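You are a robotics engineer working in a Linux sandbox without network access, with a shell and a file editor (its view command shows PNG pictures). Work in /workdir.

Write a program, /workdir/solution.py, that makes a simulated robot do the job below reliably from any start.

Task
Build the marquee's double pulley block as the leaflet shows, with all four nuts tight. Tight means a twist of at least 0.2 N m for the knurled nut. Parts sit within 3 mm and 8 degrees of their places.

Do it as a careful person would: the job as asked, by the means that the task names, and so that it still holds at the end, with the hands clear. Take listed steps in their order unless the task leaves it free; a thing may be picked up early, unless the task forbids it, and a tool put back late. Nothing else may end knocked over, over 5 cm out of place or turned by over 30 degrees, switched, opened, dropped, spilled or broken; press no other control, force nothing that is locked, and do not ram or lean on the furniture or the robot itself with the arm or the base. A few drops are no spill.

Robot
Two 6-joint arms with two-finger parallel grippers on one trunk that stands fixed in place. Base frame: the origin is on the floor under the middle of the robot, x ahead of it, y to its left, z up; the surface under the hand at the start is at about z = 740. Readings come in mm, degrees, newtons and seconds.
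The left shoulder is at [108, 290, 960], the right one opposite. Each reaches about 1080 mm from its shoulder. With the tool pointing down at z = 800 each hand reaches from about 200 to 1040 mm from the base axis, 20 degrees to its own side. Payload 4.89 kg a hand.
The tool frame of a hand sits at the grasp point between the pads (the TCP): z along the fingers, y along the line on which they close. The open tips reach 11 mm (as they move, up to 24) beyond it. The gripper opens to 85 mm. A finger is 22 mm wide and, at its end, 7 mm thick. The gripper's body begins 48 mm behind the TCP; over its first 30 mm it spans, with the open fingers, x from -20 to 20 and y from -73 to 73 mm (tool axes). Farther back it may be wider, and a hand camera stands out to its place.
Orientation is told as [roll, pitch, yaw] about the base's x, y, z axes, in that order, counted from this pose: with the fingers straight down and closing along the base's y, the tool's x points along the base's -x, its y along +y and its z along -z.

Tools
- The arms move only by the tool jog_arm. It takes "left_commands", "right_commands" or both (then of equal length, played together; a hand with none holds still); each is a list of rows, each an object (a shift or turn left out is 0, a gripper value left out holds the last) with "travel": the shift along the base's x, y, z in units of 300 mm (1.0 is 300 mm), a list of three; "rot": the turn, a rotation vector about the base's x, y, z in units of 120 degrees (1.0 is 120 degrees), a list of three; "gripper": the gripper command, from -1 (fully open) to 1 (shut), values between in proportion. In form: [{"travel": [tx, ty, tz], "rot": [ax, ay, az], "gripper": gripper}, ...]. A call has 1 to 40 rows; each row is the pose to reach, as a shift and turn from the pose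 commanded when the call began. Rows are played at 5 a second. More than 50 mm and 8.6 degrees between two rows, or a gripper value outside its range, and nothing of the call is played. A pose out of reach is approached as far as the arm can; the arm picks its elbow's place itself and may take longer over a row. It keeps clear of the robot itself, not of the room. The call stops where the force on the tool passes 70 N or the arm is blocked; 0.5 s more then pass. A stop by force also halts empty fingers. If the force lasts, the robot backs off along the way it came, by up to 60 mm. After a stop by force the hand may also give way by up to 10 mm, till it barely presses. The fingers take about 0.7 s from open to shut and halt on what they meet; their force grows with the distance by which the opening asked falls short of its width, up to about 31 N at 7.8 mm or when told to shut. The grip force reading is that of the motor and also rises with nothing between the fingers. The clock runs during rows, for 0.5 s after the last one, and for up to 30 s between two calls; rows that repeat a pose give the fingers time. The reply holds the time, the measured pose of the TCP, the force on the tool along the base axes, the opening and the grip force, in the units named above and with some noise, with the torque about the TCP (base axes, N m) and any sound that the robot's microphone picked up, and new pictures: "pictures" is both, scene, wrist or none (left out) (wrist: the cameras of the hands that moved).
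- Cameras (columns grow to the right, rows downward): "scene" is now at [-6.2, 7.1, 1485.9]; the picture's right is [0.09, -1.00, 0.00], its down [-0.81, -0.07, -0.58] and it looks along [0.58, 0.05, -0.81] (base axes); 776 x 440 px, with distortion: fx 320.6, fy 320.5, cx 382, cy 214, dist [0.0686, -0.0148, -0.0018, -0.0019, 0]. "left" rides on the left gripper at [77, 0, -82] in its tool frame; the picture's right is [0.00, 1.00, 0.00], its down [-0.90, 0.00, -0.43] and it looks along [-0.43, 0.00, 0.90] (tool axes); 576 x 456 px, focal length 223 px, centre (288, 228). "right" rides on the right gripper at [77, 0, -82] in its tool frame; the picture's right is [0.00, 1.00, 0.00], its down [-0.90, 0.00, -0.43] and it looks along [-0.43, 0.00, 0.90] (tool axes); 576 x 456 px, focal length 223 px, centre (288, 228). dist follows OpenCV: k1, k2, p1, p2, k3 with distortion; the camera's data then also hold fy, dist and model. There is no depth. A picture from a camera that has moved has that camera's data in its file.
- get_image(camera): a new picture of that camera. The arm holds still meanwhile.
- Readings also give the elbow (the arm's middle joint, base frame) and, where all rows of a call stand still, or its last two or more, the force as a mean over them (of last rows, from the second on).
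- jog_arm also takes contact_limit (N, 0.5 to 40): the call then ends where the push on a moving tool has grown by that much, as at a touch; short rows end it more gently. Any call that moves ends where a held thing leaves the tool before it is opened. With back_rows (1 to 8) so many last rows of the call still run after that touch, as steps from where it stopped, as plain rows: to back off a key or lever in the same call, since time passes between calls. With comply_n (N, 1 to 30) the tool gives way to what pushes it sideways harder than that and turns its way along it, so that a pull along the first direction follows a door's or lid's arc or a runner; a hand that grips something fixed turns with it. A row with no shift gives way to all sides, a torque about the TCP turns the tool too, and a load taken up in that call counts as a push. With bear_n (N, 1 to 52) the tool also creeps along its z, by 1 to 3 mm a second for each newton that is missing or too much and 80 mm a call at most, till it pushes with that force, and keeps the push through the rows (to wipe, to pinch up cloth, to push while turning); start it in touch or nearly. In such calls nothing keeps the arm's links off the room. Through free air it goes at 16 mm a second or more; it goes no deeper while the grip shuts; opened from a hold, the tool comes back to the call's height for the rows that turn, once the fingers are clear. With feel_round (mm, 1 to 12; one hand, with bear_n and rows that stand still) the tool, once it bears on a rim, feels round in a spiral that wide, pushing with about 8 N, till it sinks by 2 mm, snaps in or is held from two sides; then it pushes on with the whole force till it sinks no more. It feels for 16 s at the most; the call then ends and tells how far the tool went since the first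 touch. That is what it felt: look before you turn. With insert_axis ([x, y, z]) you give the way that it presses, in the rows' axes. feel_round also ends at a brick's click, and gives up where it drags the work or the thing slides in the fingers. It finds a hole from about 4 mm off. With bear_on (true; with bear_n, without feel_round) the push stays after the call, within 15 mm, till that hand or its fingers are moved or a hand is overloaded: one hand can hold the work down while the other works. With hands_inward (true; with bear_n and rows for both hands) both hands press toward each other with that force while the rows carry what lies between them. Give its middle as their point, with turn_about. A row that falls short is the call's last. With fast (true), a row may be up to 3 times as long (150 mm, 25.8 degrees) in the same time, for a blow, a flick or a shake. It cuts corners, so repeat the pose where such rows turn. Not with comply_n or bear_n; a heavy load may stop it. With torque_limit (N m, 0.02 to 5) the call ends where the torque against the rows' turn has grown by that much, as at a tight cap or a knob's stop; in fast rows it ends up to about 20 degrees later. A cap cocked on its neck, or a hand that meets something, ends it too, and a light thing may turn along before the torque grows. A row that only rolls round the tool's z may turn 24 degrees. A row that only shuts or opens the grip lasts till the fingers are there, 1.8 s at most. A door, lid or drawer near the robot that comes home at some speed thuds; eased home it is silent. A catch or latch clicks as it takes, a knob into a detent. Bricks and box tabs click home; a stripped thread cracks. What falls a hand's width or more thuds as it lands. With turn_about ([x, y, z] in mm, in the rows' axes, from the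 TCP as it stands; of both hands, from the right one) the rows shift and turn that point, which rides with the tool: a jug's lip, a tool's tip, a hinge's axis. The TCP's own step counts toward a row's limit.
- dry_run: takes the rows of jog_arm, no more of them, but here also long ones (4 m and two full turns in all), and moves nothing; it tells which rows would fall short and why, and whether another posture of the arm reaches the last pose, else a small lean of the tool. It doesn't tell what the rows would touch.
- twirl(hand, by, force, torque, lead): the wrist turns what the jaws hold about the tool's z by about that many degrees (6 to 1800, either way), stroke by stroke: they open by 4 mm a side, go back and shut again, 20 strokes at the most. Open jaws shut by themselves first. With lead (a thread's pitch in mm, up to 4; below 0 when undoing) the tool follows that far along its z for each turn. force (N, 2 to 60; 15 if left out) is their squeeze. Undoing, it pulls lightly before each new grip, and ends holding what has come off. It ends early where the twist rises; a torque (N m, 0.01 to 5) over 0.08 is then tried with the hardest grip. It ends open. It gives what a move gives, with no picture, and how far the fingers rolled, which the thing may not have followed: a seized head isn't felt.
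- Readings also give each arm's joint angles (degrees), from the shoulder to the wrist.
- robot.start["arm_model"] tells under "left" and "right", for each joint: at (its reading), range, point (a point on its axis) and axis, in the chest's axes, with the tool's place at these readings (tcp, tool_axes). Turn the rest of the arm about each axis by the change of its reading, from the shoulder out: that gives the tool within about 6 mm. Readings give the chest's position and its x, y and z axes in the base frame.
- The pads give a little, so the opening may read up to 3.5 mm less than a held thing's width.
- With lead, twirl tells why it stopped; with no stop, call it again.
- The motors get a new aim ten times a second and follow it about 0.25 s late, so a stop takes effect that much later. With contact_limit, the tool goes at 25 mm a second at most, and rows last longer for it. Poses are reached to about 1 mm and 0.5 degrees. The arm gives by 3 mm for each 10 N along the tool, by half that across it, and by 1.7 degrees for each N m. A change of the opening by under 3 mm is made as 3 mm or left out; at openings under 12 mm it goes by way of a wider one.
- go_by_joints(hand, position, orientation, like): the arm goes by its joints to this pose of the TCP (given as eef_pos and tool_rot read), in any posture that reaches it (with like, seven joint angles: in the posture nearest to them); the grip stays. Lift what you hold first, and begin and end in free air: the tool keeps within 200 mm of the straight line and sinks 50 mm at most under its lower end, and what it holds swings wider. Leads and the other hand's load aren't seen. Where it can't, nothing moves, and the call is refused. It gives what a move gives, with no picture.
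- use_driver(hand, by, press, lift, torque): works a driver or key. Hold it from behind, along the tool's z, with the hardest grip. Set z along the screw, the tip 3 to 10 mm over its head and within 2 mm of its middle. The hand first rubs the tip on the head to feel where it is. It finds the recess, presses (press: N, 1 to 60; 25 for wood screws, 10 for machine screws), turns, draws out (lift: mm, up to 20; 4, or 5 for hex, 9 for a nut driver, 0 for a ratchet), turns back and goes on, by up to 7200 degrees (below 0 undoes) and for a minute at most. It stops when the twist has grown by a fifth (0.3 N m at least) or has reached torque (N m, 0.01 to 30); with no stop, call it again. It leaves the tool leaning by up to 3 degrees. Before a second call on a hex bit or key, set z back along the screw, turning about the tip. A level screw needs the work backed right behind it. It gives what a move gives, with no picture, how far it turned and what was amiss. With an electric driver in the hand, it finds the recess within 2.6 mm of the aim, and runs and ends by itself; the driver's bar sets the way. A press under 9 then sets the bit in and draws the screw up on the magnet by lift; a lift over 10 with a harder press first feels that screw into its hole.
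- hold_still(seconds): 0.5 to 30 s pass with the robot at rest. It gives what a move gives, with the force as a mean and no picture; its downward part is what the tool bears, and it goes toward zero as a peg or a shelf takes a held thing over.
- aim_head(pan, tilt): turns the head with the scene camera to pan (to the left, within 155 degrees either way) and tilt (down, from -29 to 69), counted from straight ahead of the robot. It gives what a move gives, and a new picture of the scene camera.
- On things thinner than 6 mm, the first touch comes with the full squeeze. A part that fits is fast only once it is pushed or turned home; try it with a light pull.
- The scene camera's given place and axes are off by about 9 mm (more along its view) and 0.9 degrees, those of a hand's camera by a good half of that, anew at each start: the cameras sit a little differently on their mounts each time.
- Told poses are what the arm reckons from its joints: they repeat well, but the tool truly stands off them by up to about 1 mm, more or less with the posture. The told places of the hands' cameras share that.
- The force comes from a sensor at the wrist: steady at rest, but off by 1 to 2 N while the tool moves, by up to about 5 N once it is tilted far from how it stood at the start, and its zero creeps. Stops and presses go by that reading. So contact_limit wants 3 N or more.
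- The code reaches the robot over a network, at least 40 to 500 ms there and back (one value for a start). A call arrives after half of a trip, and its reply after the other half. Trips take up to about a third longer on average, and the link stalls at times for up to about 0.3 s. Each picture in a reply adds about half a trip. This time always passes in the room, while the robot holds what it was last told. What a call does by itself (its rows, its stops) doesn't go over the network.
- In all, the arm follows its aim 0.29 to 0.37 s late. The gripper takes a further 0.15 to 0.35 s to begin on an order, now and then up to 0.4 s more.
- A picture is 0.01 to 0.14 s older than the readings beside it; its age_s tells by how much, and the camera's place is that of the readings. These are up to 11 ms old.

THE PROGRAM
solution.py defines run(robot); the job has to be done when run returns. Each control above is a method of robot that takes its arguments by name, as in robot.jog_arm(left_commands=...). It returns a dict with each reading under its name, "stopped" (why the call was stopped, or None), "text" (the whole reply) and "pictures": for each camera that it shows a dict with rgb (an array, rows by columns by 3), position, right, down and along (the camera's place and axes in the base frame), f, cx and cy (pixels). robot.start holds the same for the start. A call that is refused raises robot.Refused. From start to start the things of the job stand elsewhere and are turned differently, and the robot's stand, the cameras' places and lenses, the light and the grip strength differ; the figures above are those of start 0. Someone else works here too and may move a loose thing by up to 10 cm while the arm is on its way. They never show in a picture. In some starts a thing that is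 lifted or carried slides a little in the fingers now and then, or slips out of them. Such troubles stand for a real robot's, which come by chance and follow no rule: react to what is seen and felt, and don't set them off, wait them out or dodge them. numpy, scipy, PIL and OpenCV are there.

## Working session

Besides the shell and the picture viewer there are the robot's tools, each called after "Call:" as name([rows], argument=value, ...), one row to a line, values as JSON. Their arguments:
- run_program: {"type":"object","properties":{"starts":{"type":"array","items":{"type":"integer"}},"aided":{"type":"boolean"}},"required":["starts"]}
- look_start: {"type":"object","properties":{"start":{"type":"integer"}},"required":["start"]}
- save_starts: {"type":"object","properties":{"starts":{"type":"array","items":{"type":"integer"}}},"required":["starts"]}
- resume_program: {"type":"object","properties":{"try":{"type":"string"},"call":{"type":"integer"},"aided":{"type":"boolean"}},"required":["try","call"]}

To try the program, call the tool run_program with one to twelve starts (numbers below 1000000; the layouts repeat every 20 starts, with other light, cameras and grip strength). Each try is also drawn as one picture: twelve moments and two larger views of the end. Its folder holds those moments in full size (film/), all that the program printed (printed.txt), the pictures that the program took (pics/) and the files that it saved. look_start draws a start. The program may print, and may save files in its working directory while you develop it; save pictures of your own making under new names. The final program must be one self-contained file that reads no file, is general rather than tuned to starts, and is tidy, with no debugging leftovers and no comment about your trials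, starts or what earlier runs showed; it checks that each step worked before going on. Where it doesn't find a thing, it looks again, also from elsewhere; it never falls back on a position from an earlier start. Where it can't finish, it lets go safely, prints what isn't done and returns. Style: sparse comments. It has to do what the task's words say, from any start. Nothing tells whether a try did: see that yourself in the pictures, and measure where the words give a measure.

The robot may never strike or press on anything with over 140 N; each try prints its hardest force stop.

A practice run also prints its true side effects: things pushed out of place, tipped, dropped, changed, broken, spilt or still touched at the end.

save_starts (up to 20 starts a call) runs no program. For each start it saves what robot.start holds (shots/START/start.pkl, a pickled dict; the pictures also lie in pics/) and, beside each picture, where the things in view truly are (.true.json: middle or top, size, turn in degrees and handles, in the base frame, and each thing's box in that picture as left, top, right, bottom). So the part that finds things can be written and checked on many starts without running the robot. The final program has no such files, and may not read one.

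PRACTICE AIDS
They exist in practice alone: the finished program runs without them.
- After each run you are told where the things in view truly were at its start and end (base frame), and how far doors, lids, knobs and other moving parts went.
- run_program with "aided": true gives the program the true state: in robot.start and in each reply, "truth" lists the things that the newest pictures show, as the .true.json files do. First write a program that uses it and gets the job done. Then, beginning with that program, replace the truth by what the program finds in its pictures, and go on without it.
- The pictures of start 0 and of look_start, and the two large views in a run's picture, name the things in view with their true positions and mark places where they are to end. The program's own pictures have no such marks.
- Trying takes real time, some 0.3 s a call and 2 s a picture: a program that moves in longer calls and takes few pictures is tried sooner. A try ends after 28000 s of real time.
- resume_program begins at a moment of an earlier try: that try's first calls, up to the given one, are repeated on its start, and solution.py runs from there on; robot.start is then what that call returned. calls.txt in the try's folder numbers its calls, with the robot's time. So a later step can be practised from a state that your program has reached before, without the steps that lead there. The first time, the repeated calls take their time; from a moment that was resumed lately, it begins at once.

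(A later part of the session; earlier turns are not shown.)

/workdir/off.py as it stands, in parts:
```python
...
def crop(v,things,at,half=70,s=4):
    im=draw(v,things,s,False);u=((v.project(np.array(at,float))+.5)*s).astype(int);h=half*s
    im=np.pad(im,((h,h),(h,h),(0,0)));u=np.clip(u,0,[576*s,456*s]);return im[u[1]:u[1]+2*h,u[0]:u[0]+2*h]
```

```bash
cd /workdir && sed -n 470,675p solution.py; nproc
```

```text
def coloured_like(view, thing):
    points = carry(thing.pose, thing.kind.face())
    points = points[view.shows(points)]
    if len(points) < 6:
        return False
    bright, red, blue = view.tint(points).T
    grey = (red > 0.08) & (red < 0.45) & (blue > -0.02)
    wood = (red > 0.42) & (red < 0.85) & (blue > -0.45) & (blue < 0.1)
    fits = {SLEEVE: grey & (bright > -0.4), SPACER: grey & (bright < -0.08), LARGE: grey & (bright > -0.15),
            SMALL: (red > 0.62) & (blue > -0.1), PLATE: grey, BASE: wood, CHEEK: wood,
            NUT: (red > 0.12) & (red < 0.8) & (blue < -0.3 + 1.6 * np.maximum(bright, 0))}
    return fits[thing.kind].mean() > 0.65


def has_hole(view, ring):
    face = np.median(view.tint(carry(ring.pose, ring.kind.face())), 0)
    change = view.tint(carry(ring.pose, [[0, 0, ring.kind.height]]))[0] - face
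    return change[0] < -0.3 or change[1] < -0.1


def on_its_head(thing, views):
    """For a part that seems to stand on its collar: its fit upside down, if it stands so instead."""
    if not thing.kind.collar:
        return None
    upright, flipped = (refine(Ring(thing.kind, thing.pose @ turn), views, STANDING)
                        for turn in (np.eye(4), thing.kind.turned_over))
    return flipped if flipped.score > max(0.55, upright.score - 0.15) else None


def covers(view, thing, ring):
    """Whether the ring's middle shows where the other thing does."""
    top, eye = carry(ring.pose, (0, 0, ring.kind.height)), view.pose[:3, 3]
    ray = top + np.arange(-60.0, 100.0, 1.5)[:, None] * (eye - top) / np.linalg.norm(eye - top)
    return thing.distance(ray).min() < 0.5


def seek(view, kind, centre, reach, foot, yaws=None, most=6):
    """The parts of one kind that a view shows near a point, best first."""
    found = []
    for rough in match(view, kind, centre, reach, foot, yaws, most):
        if rough.score < (0.5 if kind.round else 0.35) or not coloured_like(view, rough):
            continue
        if kind.round:
            thing = refine(rough, [view], STANDING, ranges=NARROW)
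            good = (has_hole(view, thing) and thing.score > 0.3 and thing.score + rough.score > 1.3
                    and not on_its_head(thing, [view]))
        else:
            start, freedom = (Block(rough.pose), (30, 30, 8, 0.5, 0.5, 20)) if kind is BASE else (rough, LOOSE)
            thing = refine(start, [view], freedom, ranges=WIDE)
            good = thing.score > 0.7 and thing.share > 0.5
        if good:
            thing.score = (thing.score + rough.score) / 2 if kind.round else thing.score
            found.append(thing)
    return sorted(found, key=lambda t: -t.score)


def spot_all(view):
    eye, table = view.pose[:3, 3], view.arm.table
    reach = 1.15 * (eye[2] - table)
    centre = eye[:2] + 0.6 * reach * view.pose[:2, 2]
    found = [t for kind in (BASE, CHEEK, PLATE) + RINGS
             for t in seek(view, kind, centre, reach, table + 10 * (kind is PLATE), most=14 if kind.round else 4)]
    kept = []
    for thing in sorted(found, key=lambda t: -t.score - 0.01 * t.kind.radius - (not t.kind.round) - (t.kind is BASE)):
        if not any(covers(view, other, thing) for other in kept):
            kept.append(thing)
    return kept


def rest_height(kind, tilt):
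    """The height of a tilted ring's middle over its lowest point."""
    sine, cosine = np.sin(np.radians(tilt)), np.cos(np.radians(tilt))
    return max(r * sine + (kind.height / 2 - z) * cosine for r, *ends in kind.drums for z in ends)


def match_ring(view, kind, point, feet, attitudes):
    """The best matches in one view of a ring near a point, in these attitudes (tilt, yaw)."""
    guesses, within = [], 22
    for (tilt, yaw), foot in product(attitudes, feet):
        ring = Ring.around(kind, (*point[:2], view.arm.table + foot + rest_height(kind, tilt)), yaw, tilt)
        scores = view.likeness(ring, within)
        shift = np.array(np.unravel_index(scores.argmax(), scores.shape))[::-1] - within
        scale = carry(inverse(view.pose), ring.middle)[2] / view.f
        guesses.append(Ring(kind, frame(view.pose[:3, :2] @ shift * scale) @ ring.pose, scores.max()))
    return sorted(guesses, key=lambda r: -r.score)[:6]


def guess_rings(views, kind, points, feet, solids, attitudes):
    """The matches of single views that agree best with all of them."""
    guesses = []
    if kind.collar:
        attitudes = attitudes + [(180 - tilt, yaw + 180) for tilt, yaw in attitudes]
    for view in views:
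        own = [ring for point in points for ring in match_ring(view, kind, point, feet, attitudes)]
        own = [ring for ring in own if all(s.distance(ring.middle) > 0 for s in solids)]
        for ring in sorted(own, key=lambda r: -r.score)[:20]:
            ray = (ring.middle - view.pose[:3, 3]) / np.linalg.norm(ring.middle - view.pose[:3, 3])
            slid = [ring.at(frame(depth * ray) @ ring.pose) for depth in range(-10, 11, 2)]
            for each in slid:
                each.score = np.mean([other.likeness(each) for other in views])
            guesses.append(max(slid, key=lambda r: r.score))
    return sorted(guesses, key=lambda r: -r.score)[:8]


def settle(ring, views, solids):
    """Fits a guess to the views and lays it squarely on its end or side where it nearly lies so."""
    kind, table = ring.kind, views[0].arm.table
    ring = refine(ring, views, (5, 5, 5, 10, 10, 0.01), solids, (3, 2, 1.5, 1.5))
    axis = ring.pose[:3, 2] * (1 if kind.collar else np.copysign(1, ring.pose[2, 2]))
    middle, tilt = ring.middle, np.degrees(np.arccos(np.clip(axis[2], -1, 1)))
    for square, slack in ((0, 14 if kind.collar else 5), (90, 14), (180, 14)):
        if abs(tilt - square) < slack and abs(middle[2] - table - rest_height(kind, square)) < 2.5:
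            tilt, middle[2] = square, table + rest_height(kind, square)
    ring.pose = Ring.around(kind, middle, np.degrees(np.arctan2(axis[1], axis[0])), tilt).pose
    sunk = middle[2] - rest_height(kind, tilt) < table - 2.5 or any(s.distance(middle) < 4 for s in solids)
    ring.score *= not sunk and ring.share > 0.6
    return ring


def hunt(views, kind, points, feet, solids):
    """The ring near one of the points, its lowest point at about one of these heights, that fits all views best."""
    leaning = [(tilt, yaw) for tilt, step in ((0, 360), (18, 45), (36, 30), (60, 24)) for yaw in range(0, 360, step)]
    lying = [(90, yaw) for yaw in range(0, 180, 10)]
    guesses = [ring for attitudes in (leaning, lying)
               for ring in guess_rings(views, kind, points, feet, solids, attitudes)]
    if kind.collar:
        guesses += [ring.at(ring.pose @ raised(kind.turned_over, kind.collar[1])) for ring in guesses]
    fits = [settle(ring, views, [s for s in solids if s.distance(ring.middle) < 70]) for ring in guesses]
    return max((fit for fit in fits if fit.score), default=None,
               key=lambda fit: fit.score + 0.4 * np.mean([view.likeness(fit) for view in views]))


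def hunt_flat(views, kind, point, feet):
    found = [thing for view, foot in product(views, feet)
             for thing in seek(view, kind, point, 130, view.arm.table + foot, most=2)]
    return max((refine(thing, views, LOOSE) for thing in found), key=lambda t: t.score, default=None)


def refit_held(thing, view):
    if thing.kind.round:
        return refine(thing, [view], STANDING)
    swung = [thing.at(thing.pose @ frame(pitch=pitch)) for pitch in (0, -7, 7)]
    fits = [refine(thing, [view], LOOSE)] + [refine(each, [view], LOOSE, ranges=WIDE) for each in swung]
    return max(fits, key=lambda fit: fit.score + 0.05 * (fit is fits[0]))


def gather(sightings, within):
    """Groups (view, thing) pairs that are of the same part."""
    groups = []
    for view, thing in sorted(sightings, key=lambda s: -s[1].score):
        near = [g for g in groups if g[0][1].kind is thing.kind and apart(g[0][1].pose, thing.pose) < within]
        if near:
            min(near, key=lambda g: apart(g[0][1].pose, thing.pose)).append((view, thing))
        else:
            groups.append([(view, thing)])
    return groups


def calibrate(arm, views, sightings):
    """Fits the camera's mount, the table's height and the parts' places to all the views at once."""
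    groups = [g for g in gather(sightings, 24) if len(g) > 1]
    things = [copy.copy(g[0][1]) for g in groups]
    traces = [[Trace(view, seen, 1.5) for view, seen in g] for g in groups]
    for thing, own in zip(things, traces):
        for trace in own:
            trace.thing = thing
    first = 7 + 3 * len(views)
    size = first + 6 * len(things)
    shifts = np.zeros(3 * len(views))
    steadiness = np.repeat([16.0 if tilt_of(view.tool) < 3 else 2.0 for view in views], 3)
    for within in (60, 30, 12, 6, 3, 2, 1.5, 1.5, 1.5):
        if within <= 3:
            traces = [[Trace(t.view, t.thing, within) for t in own] for own in traces]
        lhs, rhs = np.eye(size) * 1e-2, np.zeros(size)

        def add(columns, slopes, misses, weights):
            lhs[np.ix_(columns, columns)] += (slopes.T * weights) @ slopes
            rhs[columns] += (slopes.T * weights) @ misses

        add(np.arange(7), np.eye(7), -np.r_[as_step(arm.mount), arm.table - TABLE_Z], [0.04] * 3 + [2] * 4)
        add(np.r_[7:first], np.eye(len(shifts)), -shifts, steadiness)
        for i, (thing, own) in enumerate(zip(things, traces)):
            at = first + 6 * i
            for trace in own:
                misses, (by_thing, by_camera) = trace.misses(), trace.slopes()
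                j = 7 + 3 * views.index(trace.view)
                add(np.r_[at:at + 6, 0:6, j:j + 3], np.c_[by_thing, by_camera, by_camera[:, :3]], misses,
                    0.2 * trace.trust(misses))
            if thing.kind.round or thing.kind is BASE:
                add([at + 2, 6], np.array([[1.0, -1.0]]), [arm.table - thing.pose[2, 3]], 10.0)
                add(np.r_[at + 3:at + 6], np.eye(3), [-np.degrees(thing.pose[2, 1]), np.degrees(thing.pose[2, 0]), 0],
                    [400, 400, 1e4 * thing.kind.round])
        step = np.linalg.solve(lhs, rhs)
        arm.mount, arm.table = arm.mount @ nudge(step[:6]), arm.table + step[6]
        shifts += step[7:first]
        for view, change in zip(views, step[7:first].reshape(-1, 3)):
            view.told = view.told @ frame(change)
        for thing, change in zip(things, step[first:].reshape(-1, 6)):
            thing.pose = thing.pose @ nudge(change)
    for thing, own in zip(things, traces):
        thing.score = sum(trace.quality() > 0.7 for trace in own)
    return [thing for thing in things if thing.score >= 2]


# ---------------------------------------------------------------- the table and what is on it
2
```

```bash
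cd /workdir && cp solution.py final_v4.py && cp -r src src_bak8
```

```text
(no output)
```

Call:
run_program(starts=[138,139,140,141,142,143,144,145])

```text
start 138: the program ran to its end; ended at 1211 s after 571 calls; force stops 0; side effects: none; picture: runs/036_start138/film.png
truly, at the start (base frame, mm): bolted cheek middle [520.0, 68.0, 779.0], turned -83.0 degrees; axle sleeve middle [357.0, 88.0, 758.0], turned 166.0 degrees; axle sleeve middle [674.0, 414.0, 758.0], turned 6.0 degrees; large sheave middle [563.0, 365.0, 748.0], turned -151.0 degrees; small sheave middle [384.0, 342.0, 748.0], turned 163.0 degrees; spacer middle [623.0, 2.0, 748.0], turned 126.0 degrees; spacer middle [417.0, 125.0, 748.0], turned 157.0 degrees; large sheave middle [651.0, 125.0, 748.0], turned 83.0 degrees; small sheave middle [469.0, 295.0, 748.0], turned 36.0 degrees; spacer middle [443.0, 235.0, 748.0], turned 65.0 degrees; spacer middle [592.0, 43.0, 748.0], turned -172.0 degrees; eye plate middle [610.0, -149.0, 758.0], turned -91.0 degrees; drilled cheek middle [381.0, -78.0, 756.0], turned 92.0 degrees; knurled nut middle [302.0, -118.0, 747.0], turned 149.0 degrees; knurled nut middle [430.0, 180.0, 747.0], turned -83.0 degrees; knurled nut middle [704.0, -182.0, 747.0], turned -142.0 degrees
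truly, at the end (base frame, mm): bolted cheek middle [520.0, 68.0, 779.0], turned -86.0 degrees; large sheave middle [518.0, 94.0, 760.0], turned 173.0 degrees; spacer middle [525.0, -16.0, 760.0], turned 96.0 degrees; large sheave middle [518.0, 94.0, 781.0], turned 66.0 degrees; small sheave middle [522.0, 36.0, 781.0], turned -15.0 degrees; spacer middle [525.0, -16.0, 781.0], turned 111.0 degrees; eye plate middle [518.0, 88.0, 771.0], turned -86.0 degrees; drilled cheek middle [520.0, 67.0, 796.0], turned -87.0 degrees; knurled nut middle [522.0, 37.0, 809.0], turned 140.0 degrees; knurled nut middle [519.0, 94.0, 809.0], turned -103.0 degrees; knurled nut middle [515.0, 148.0, 809.0], turned -22.0 degrees; knurled nut middle [525.0, -15.0, 809.0], turned 98.0 degrees
The nut on bolt 1 took a twist of 0.27 N m.
The nut on bolt 2 took a twist of 0.26 N m.
The nut on bolt 3 took a twist of 0.24 N m.
The nut on bolt 4 took a twist of 0.25 N m.

start 139: the program ran to its end; ended at 1351 s after 654 calls; force stops 0; side effects: none; picture: runs/036_start139/film.png
truly, at the start (base frame, mm): bolted cheek middle [520.0, -16.0, 779.0], turned -86.0 degrees; axle sleeve middle [312.0, 94.0, 758.0], turned 92.0 degrees; axle sleeve middle [279.0, -3.0, 758.0], turned 13.0 degrees; large sheave middle [481.0, 184.0, 748.0], turned 159.0 degrees; small sheave middle [362.0, -143.0, 748.0], turned 34.0 degrees; spacer middle [305.0, -86.0, 748.0], turned -26.0 degrees; spacer middle [302.0, 148.0, 748.0], turned 8.0 degrees; large sheave middle [617.0, -55.0, 748.0], turned 158.0 degrees; small sheave middle [439.0, -61.0, 748.0], turned 118.0 degrees; spacer middle [618.0, 18.0, 748.0], turned -93.0 degrees; spacer middle [396.0, 84.0, 748.0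], turned 72.0 degrees; eye plate middle [555.0, -263.0, 758.0], turned -79.0 degrees; drilled cheek middle [347.0, -278.0, 746.0], turned -91.0 degrees; knurled nut middle [235.0, -46.0, 747.0], turned -8.0 degrees; knurled nut middle [281.0, -312.0, 747.0], turned -47.0 degrees; knurled nut middle [264.0, -219.0, 747.0], turned 28.0 degrees
truly, at the end (base frame, mm): bolted cheek middle [515.0, -17.0, 779.0], turned -90.0 degrees; large sheave middle [515.0, 10.0, 781.0], turned 148.0 degrees; small sheave middle [515.0, -48.0, 781.0], turned 44.0 degrees; large sheave middle [515.0, 9.0, 760.0], turned 158.0 degrees; small sheave middle [515.0, -48.0, 760.0], turned 107.0 degrees; spacer middle [514.0, -100.0, 781.0], turned -164.0 degrees; spacer middle [515.0, -100.0, 760.0], turned 15.0 degrees; eye plate middle [515.0, 4.0, 771.0], turned -90.0 degrees; drilled cheek middle [514.0, -17.0, 796.0], turned -90.0 degrees; knurled nut middle [515.0, 9.0, 809.0], turned -93.0 degrees; knurled nut middle [515.0, -100.0, 809.0], turned -170.0 degrees; knurled nut middle [515.0, 64.0, 809.0], turned 63.0 degrees; knurled nut middle [515.0, -48.0, 809.0], turned -157.0 degrees; plate rest middle [512.0, -283.0, 748.0], turned -79.0 degrees
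Trying again: the large sheave doesn't sit in the fingers as it should.
Trying again: the drilled cheek left the fingers.
The nut on bolt 1 took a twist of 0.28 N m.
The nut on bolt 2 took a twist of 0.29 N m.
The nut on bolt 3 took a twist of 0.31 N m.
The nut on bolt 4 took a twist of 0.30 N m.

start 140: the program ran to its end; ended at 1325 s after 597 calls; force stops 0; side effects: none; picture: runs/036_start140/film.png
truly, at the start (base frame, mm): bolted cheek middle [673.0, 105.0, 779.0], turned -168.0 degrees; axle sleeve middle [613.0, 302.0, 758.0], turned -6.0 degrees; axle sleeve middle [354.0, 55.0, 758.0], turned -120.0 degrees; large sheave middle [451.0, 120.0, 748.0], turned 79.0 degrees; small sheave middle [409.0, 284.0, 748.0], turned 28.0 degrees; spacer middle [757.0, 289.0, 748.0], turned 45.0 degrees; spacer middle [524.0, 160.0, 748.0], turned 23.0 degrees; large sheave middle [433.0, 405.0, 748.0], turned -89.0 degrees; small sheave middle [368.0, 161.0, 748.0], turned 121.0 degrees; spacer middle [623.0, 230.0, 748.0], turned 153.0 degrees; spacer middle [531.0, 85.0, 748.0], turned 106.0 degrees; eye plate middle [659.0, -202.0, 758.0], turned -93.0 degrees; drilled cheek middle [382.0, -68.0, 746.0], turned -146.0 degrees; knurled nut middle [612.0, -18.0, 747.0], turned -142.0 degrees; knurled nut middle [461.0, -236.0, 747.0], turned -84.0 degrees; knurled nut middle [357.0, -6.0, 747.0], turned 94.0 degrees
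truly, at the end (base frame, mm): bolted cheek middle [688.0, 86.0, 779.0], turned -93.0 degrees; large sheave middle [689.0, 112.0, 781.0], turned 163.0 degrees; small sheave middle [686.0, 55.0, 760.0], turned 81.0 degrees; spacer middle [684.0, 3.0, 781.0], turned -110.0 degrees; large sheave middle [689.0, 112.0, 760.0], turned -46.0 degrees; small sheave middle [686.0, 55.0, 781.0], turned -166.0 degrees; spacer middle [684.0, 3.0, 760.0], turned 75.0 degrees; eye plate middle [689.0, 106.0, 771.0], turned -93.0 degrees; drilled cheek middle [688.0, 85.0, 796.0], turned -93.0 degrees; knurled nut middle [684.0, 3.0, 809.0], turned 72.0 degrees; knurled nut middle [687.0, 55.0, 809.0], turned -9.0 degrees; knurled nut middle [689.0, 112.0, 809.0], turned -179.0 degrees; knurled nut middle [692.0, 167.0, 809.0], turned 63.0 degrees
Trying again: the block isn't where it was.
The nut on bolt 1 took a twist of 0.26 N m.
The nut on bolt 2 took a twist of 0.27 N m.
The nut on bolt 3 took a twist of 0.24 N m.
The nut on bolt 4 took a twist of 0.26 N m.

start 141: the program ran to its end; ended at 1521 s after 738 calls; force stops 0; side effects: none; picture: runs/036_start141/film.png
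truly, at the start (base frame, mm): bolted cheek middle [646.0, 46.0, 779.0], turned -180.0 degrees; axle sleeve middle [550.0, 279.0, 758.0], turned 17.0 degrees; axle sleeve middle [407.0, 19.0, 758.0], turned -106.0 degrees; large sheave middle [550.0, 144.0, 748.0], turned 118.0 degrees; small sheave middle [607.0, -68.0, 748.0], turned -122.0 degrees; spacer middle [684.0, 151.0, 748.0], turned -102.0 degrees; spacer middle [467.0, -298.0, 748.0], turned -165.0 degrees; large sheave middle [491.0, 39.0, 748.0], turned -166.0 degrees; small sheave middle [466.0, 172.0, 748.0], turned -121.0 degrees; spacer middle [505.0, -220.0, 748.0], turned 166.0 degrees; spacer middle [449.0, -241.0, 748.0], turned 37.0 degrees; eye plate middle [726.0, -296.0, 758.0], turned -94.0 degrees; drilled cheek middle [502.0, -107.0, 746.0], turned 8.0 degrees; knurled nut middle [456.0, -368.0, 747.0], turned -145.0 degrees; knurled nut middle [729.0, -27.0, 747.0], turned -120.0 degrees; knurled nut middle [355.0, -146.0, 747.0], turned -89.0 degrees
truly, at the end (base frame, mm): bolted cheek middle [677.0, 75.0, 779.0], turned 87.0 degrees; large sheave middle [676.0, 49.0, 781.0], turned 26.0 degrees; small sheave middle [678.0, 106.0, 781.0], turned 146.0 degrees; spacer middle [673.0, -6.0, 781.0], turned -176.0 degrees; large sheave middle [675.0, 49.0, 760.0], turned 112.0 degrees; small sheave middle [678.0, 106.0, 760.0], turned 137.0 degrees; eye plate middle [676.0, 55.0, 771.0], turned 87.0 degrees; drilled cheek middle [677.0, 75.0, 796.0], turned 87.0 degrees; knurled nut middle [676.0, 49.0, 809.0], turned 86.0 degrees; knurled nut middle [678.0, 106.0, 809.0], turned 73.0 degrees; knurled nut middle [673.0, -6.0, 809.0], turned 66.0 degrees; knurled nut middle [681.0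, 158.0, 809.0], turned -116.0 degrees; plate rest middle [680.0, -304.0, 748.0], turned -94.0 degrees
Trying again: the spacer doesn't sit in the fingers as it should.
Trying again: the spacer is no longer where it was seen.
Trying again: the spacer left the fingers.
Trying again: the knurled nut left the fingers.
Trying again: the block isn't where it was.
The nut on bolt 1 took a twist of 0.26 N m.
The nut on bolt 2 took a twist of 0.22 N m.
The nut on bolt 3 took a twist of 0.26 N m.
The nut on bolt 4 took a twist of 0.24 N m.

start 142: the program ran to its end; ended at 1167 s after 481 calls; force stops 0; side effects: none; picture: runs/036_start142/film.png
truly, at the start (base frame, mm): bolted cheek middle [521.0, 107.0, 779.0], turned 130.0 degrees; axle sleeve middle [301.0, -151.0, 758.0], turned 129.0 degrees; axle sleeve middle [244.0, -51.0, 758.0], turned -37.0 degrees; large sheave middle [275.0, 72.0, 748.0], turned -163.0 degrees; small sheave middle [608.0, 286.0, 748.0], turned 100.0 degrees; spacer middle [439.0, 336.0, 748.0], turned -9.0 degrees; spacer middle [373.0, 288.0, 748.0], turned 41.0 degrees; large sheave middle [263.0, 198.0, 748.0], turned 134.0 degrees; small sheave middle [366.0, -1.0, 748.0], turned 136.0 degrees; spacer middle [353.0, 215.0, 748.0], turned 48.0 degrees; spacer middle [348.0, -167.0, 748.0], turned -42.0 degrees; eye plate middle [548.0, -339.0, 758.0], turned -92.0 degrees; drilled cheek middle [600.0, -190.0, 746.0], turned 113.0 degrees; knurled nut middle [302.0, -20.0, 747.0], turned 50.0 degrees; knurled nut middle [390.0, -113.0, 747.0], turned 15.0 degrees; knurled nut middle [430.0, -56.0, 747.0], turned -26.0 degrees
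truly, at the end (base frame, mm): bolted cheek middle [528.0, 105.0, 779.0], turned 87.0 degrees; large sheave middle [527.0, 79.0, 760.0], turned 168.0 degrees; large sheave middle [526.0, 79.0, 781.0], turned 90.0 degrees; small sheave middle [530.0, 136.0, 781.0], turned 118.0 degrees; eye plate middle [527.0, 84.0, 771.0], turned 87.0 degrees; drilled cheek middle [528.0, 106.0, 796.0], turned 86.0 degrees; knurled nut middle [524.0, 24.0, 809.0], turned -95.0 degrees; knurled nut middle [533.0, 188.0, 809.0], turned 136.0 degrees; knurled nut middle [527.0, 79.0, 809.0], turned -65.0 degrees; knurled nut middle [530.0, 136.0, 809.0], turned -29.0 degrees; plate rest middle [501.0, -349.0, 748.0], turned -92.0 degrees
The nut on bolt 1 took a twist of 0.38 N m.
The nut on bolt 2 took a twist of 0.38 N m.
The nut on bolt 3 took a twist of 0.33 N m.
The nut on bolt 4 took a twist of 0.38 N m.

start 143: the program ran to its end; ended at 1361 s after 665 calls; force stops 0; side effects: none; picture: runs/036_start143/film.png
truly, at the start (base frame, mm): bolted cheek middle [456.0, 123.0, 779.0], turned -77.0 degrees; axle sleeve middle [436.0, 390.0, 758.0], turned 66.0 degrees; axle sleeve middle [360.0, 249.0, 758.0], turned -100.0 degrees; large sheave middle [626.0, 235.0, 748.0], turned -140.0 degrees; small sheave middle [385.0, 480.0, 748.0], turned 104.0 degrees; spacer middle [325.0, 329.0, 748.0], turned 92.0 degrees; spacer middle [374.0, 78.0, 748.0], turned 83.0 degrees; large sheave middle [654.0, 495.0, 748.0], turned 107.0 degrees; small sheave middle [556.0, 354.0, 748.0], turned -108.0 degrees; spacer middle [339.0, -47.0, 748.0], turned -11.0 degrees; spacer middle [591.0, 59.0, 748.0], turned 70.0 degrees; eye plate middle [613.0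, -144.0, 758.0], turned -102.0 degrees; drilled cheek middle [326.0, -216.0, 746.0], turned 44.0 degrees; knurled nut middle [384.0, -31.0, 747.0], turned 1.0 degrees; knurled nut middle [313.0, -116.0, 747.0], turned -15.0 degrees; knurled nut middle [321.0, 13.0, 747.0], turned 166.0 degrees
truly, at the end (base frame, mm): bolted cheek middle [459.0, 122.0, 779.0], turned -80.0 degrees; large sheave middle [455.0, 148.0, 760.0], turned -155.0 degrees; large sheave middle [455.0, 147.0, 781.0], turned 49.0 degrees; small sheave middle [464.0, 91.0, 760.0], turned -159.0 degrees; eye plate middle [456.0, 142.0, 771.0], turned -80.0 degrees; drilled cheek middle [459.0, 122.0, 796.0], turned -80.0 degrees; knurled nut middle [465.0, 91.0, 809.0], turned -34.0 degrees; knurled nut middle [455.0, 148.0, 809.0], turned -18.0 degrees; knurled nut middle [445.0, 202.0, 809.0], turned -91.0 degrees; knurled nut middle [474.0, 40.0, 809.0], turned -113.0 degrees
Trying again: the axle sleeve left the fingers.
Trying again: the large sheave doesn't sit in the fingers as it should.
Trying again: the block isn't where it was.
The nut on bolt 1 took a twist of 0.27 N m.
The nut on bolt 2 took a twist of 0.30 N m.
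The nut on bolt 3 took a twist of 0.26 N m.
The nut on bolt 4 took a twist of 0.29 N m.

start 144: the program ran to its end; ended at 1011 s after 465 calls; force stops 0; side effects: none; picture: runs/036_start144/film.png
truly, at the start (base frame, mm): bolted cheek middle [587.0, -8.0, 779.0], turned -86.0 degrees; axle sleeve middle [761.0, 220.0, 758.0], turned 95.0 degrees; axle sleeve middle [473.0, 348.0, 758.0], turned -6.0 degrees; large sheave middle [676.0, 115.0, 748.0], turned -112.0 degrees; small sheave middle [535.0, 221.0, 748.0], turned -138.0 degrees; spacer middle [360.0, 67.0, 748.0], turned -40.0 degrees; spacer middle [409.0, 73.0, 748.0], turned -113.0 degrees; large sheave middle [714.0, 11.0, 748.0], turned 9.0 degrees; small sheave middle [458.0, 243.0, 748.0], turned -75.0 degrees; spacer middle [504.0, -25.0, 748.0], turned -4.0 degrees; spacer middle [693.0, -96.0, 748.0], turned -154.0 degrees; eye plate middle [544.0, -265.0, 758.0], turned -108.0 degrees; drilled cheek middle [393.0, -168.0, 749.0], turned 25.0 degrees; knurled nut middle [394.0, -64.0, 747.0], turned -124.0 degrees; knurled nut middle [449.0, -36.0, 747.0], turned -66.0 degrees; knurled nut middle [357.0, -363.0, 747.0], turned 90.0 degrees
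truly, at the end (base frame, mm): bolted cheek middle [584.0, -11.0, 779.0], turned -87.0 degrees; large sheave middle [582.0, 15.0, 781.0], turned -44.0 degrees; small sheave middle [586.0, -43.0, 760.0], turned -179.0 degrees; large sheave middle [583.0, 15.0, 760.0], turned 66.0 degrees; small sheave middle [586.0, -43.0, 781.0], turned -110.0 degrees; spacer middle [588.0, -94.0, 760.0], turned -61.0 degrees; spacer middle [588.0, -94.0, 781.0], turned 99.0 degrees; eye plate middle [583.0, 9.0, 771.0], turned -87.0 degrees; drilled cheek middle [584.0, -11.0, 796.0], turned -87.0 degrees; knurled nut middle [580.0, 70.0, 809.0], turned -78.0 degrees; knurled nut middle [586.0, -42.0, 809.0], turned -88.0 degrees; knurled nut middle [588.0, -94.0, 809.0], turned 12.0 degrees; knurled nut middle [583.0, 15.0, 809.0], turned 129.0 degrees; plate rest middle [496.0, -262.0, 748.0], turned -108.0 degrees
The nut on bolt 1 took a twist of 0.43 N m.
The nut on bolt 2 took a twist of 0.37 N m.
The nut on bolt 3 took a twist of 0.37 N m.
The nut on bolt 4 took a twist of 0.35 N m.

start 145: the program ran to its end; ended at 1200 s after 476 calls; force stops 0; side effects: none; picture: runs/036_start145/film.png
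truly, at the start (base frame, mm): bolted cheek middle [498.0, -49.0, 779.0], turned -95.0 degrees; axle sleeve middle [390.0, -57.0, 758.0], turned 33.0 degrees; axle sleeve middle [432.0, -51.0, 758.0], turned 91.0 degrees; large sheave middle [486.0, 300.0, 748.0], turned 29.0 degrees; small sheave middle [410.0, 74.0, 748.0], turned 19.0 degrees; spacer middle [353.0, 183.0, 748.0], turned -116.0 degrees; spacer middle [569.0, 37.0, 748.0], turned -55.0 degrees; large sheave middle [582.0, 128.0, 748.0], turned 78.0 degrees; small sheave middle [336.0, 127.0, 748.0], turned 84.0 degrees; spacer middle [629.0, -116.0, 748.0], turned -43.0 degrees; spacer middle [367.0, -196.0, 748.0], turned -158.0 degrees; eye plate middle [598.0, -348.0, 758.0], turned -91.0 degrees; drilled cheek middle [397.0, -288.0, 746.0], turned 81.0 degrees; knurled nut middle [372.0, -484.0, 747.0], turned 48.0 degrees; knurled nut middle [323.0, -318.0, 747.0], turned -42.0 degrees; knurled nut middle [378.0, -110.0, 747.0], turned -164.0 degrees
truly, at the end (base frame, mm): bolted cheek middle [506.0, -52.0, 779.0], turned -99.0 degrees; large sheave middle [510.0, -27.0, 760.0], turned -10.0 degrees; small sheave middle [501.0, -83.0, 760.0], turned -13.0 degrees; spacer middle [492.0, -134.0, 760.0], turned 164.0 degrees; large sheave middle [511.0, -27.0, 781.0], turned 58.0 degrees; spacer middle [493.0, -134.0, 781.0], turned 153.0 degrees; eye plate middle [510.0, -32.0, 771.0], turned -99.0 degrees; drilled cheek middle [506.0, -52.0, 796.0], turned -99.0 degrees; knurled nut middle [510.0, -27.0, 809.0], turned 100.0 degrees; knurled nut middle [519.0, 28.0, 809.0], turned 29.0 degrees; knurled nut middle [501.0, -83.0, 809.0], turned 169.0 degrees; knurled nut middle [493.0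, -134.0, 809.0], turned 27.0 degrees; plate rest middle [551.0, -360.0, 748.0], turned -91.0 degrees
Trying again: the block isn't where it was.
The nut on bolt 1 took a twist of 0.37 N m.
The nut on bolt 2 took a twist of 0.36 N m.
The nut on bolt 3 took a twist of 0.35 N m.
The nut on bolt 4 took a twist of 0.36 N m.
```

```bash
cd /workdir; ls runs/036_start140; python - <<'E'
from PIL import Image
ims=[Image.open(f'/workdir/runs/036_start{s}/film.png').crop((0,600,1280,1000)) for s in range(138,146)]
for k in (0,1):
    o=Image.new('RGB',(1280,1600))
    for i,im in enumerate(ims[4*k:4*k+4]):o.paste(im,(0,400*i))
    o.save(f'/tmp/e{k}.png')
E
cat fv.py
```

```text
calls.txt
film
film.png
pics
printed.txt
solution.py
# montage of a final try's pictures by index: fv.py run i j ...
import sys,glob,os,json,cv2,numpy as np
run=sys.argv[1]
fs=sorted(glob.glob(f'/workdir/runs/{run}/pics/*_[lr]*.png'),key=lambda f:int(os.path.basename(f).split('_')[0]));fs=[f for f in fs if '/000' not in f]
calls=[l.split() for l in open(f'/workdir/runs/{run}/calls.txt') if 'get_image' in l]
def info(i):
    p=json.load(open(fs[i][:-3]+'json'));R=np.array([p['right'],p['down'],p['along']]).T@np.array([[0,1,0],[-.903,0,-.43],[-.43,0,.903]])
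    t=p['position']-R@(77,0,-82);return f"{i}:#{calls[i][0]} {calls[i][1][:-2]}s {os.path.basename(fs[i]).split('_')[1][0]} {t[0]:.0f},{t[1]:.0f},{t[2]:.0f}"
if sys.argv[2]=='list':
    print(' | '.join(info(i) for i in range(int(sys.argv[3]),min(len(calls),int(sys.argv[4])))));sys.exit()
ims=[]
for i in map(int,sys.argv[2:]):
    im=cv2.resize(cv2.imread(fs[i])[20:400,48:528],(384,304),interpolation=cv2.INTER_AREA);cv2.putText(im,info(i),(3,14),0,.5,(0,255,255));ims.append(im)
ims+=[ims[0]*0]*(-len(ims)%4)
cv2.imwrite('/tmp/a.png',np.vstack([np.hstack(ims[i:i+4]) for i in range(0,len(ims),4)]))
```

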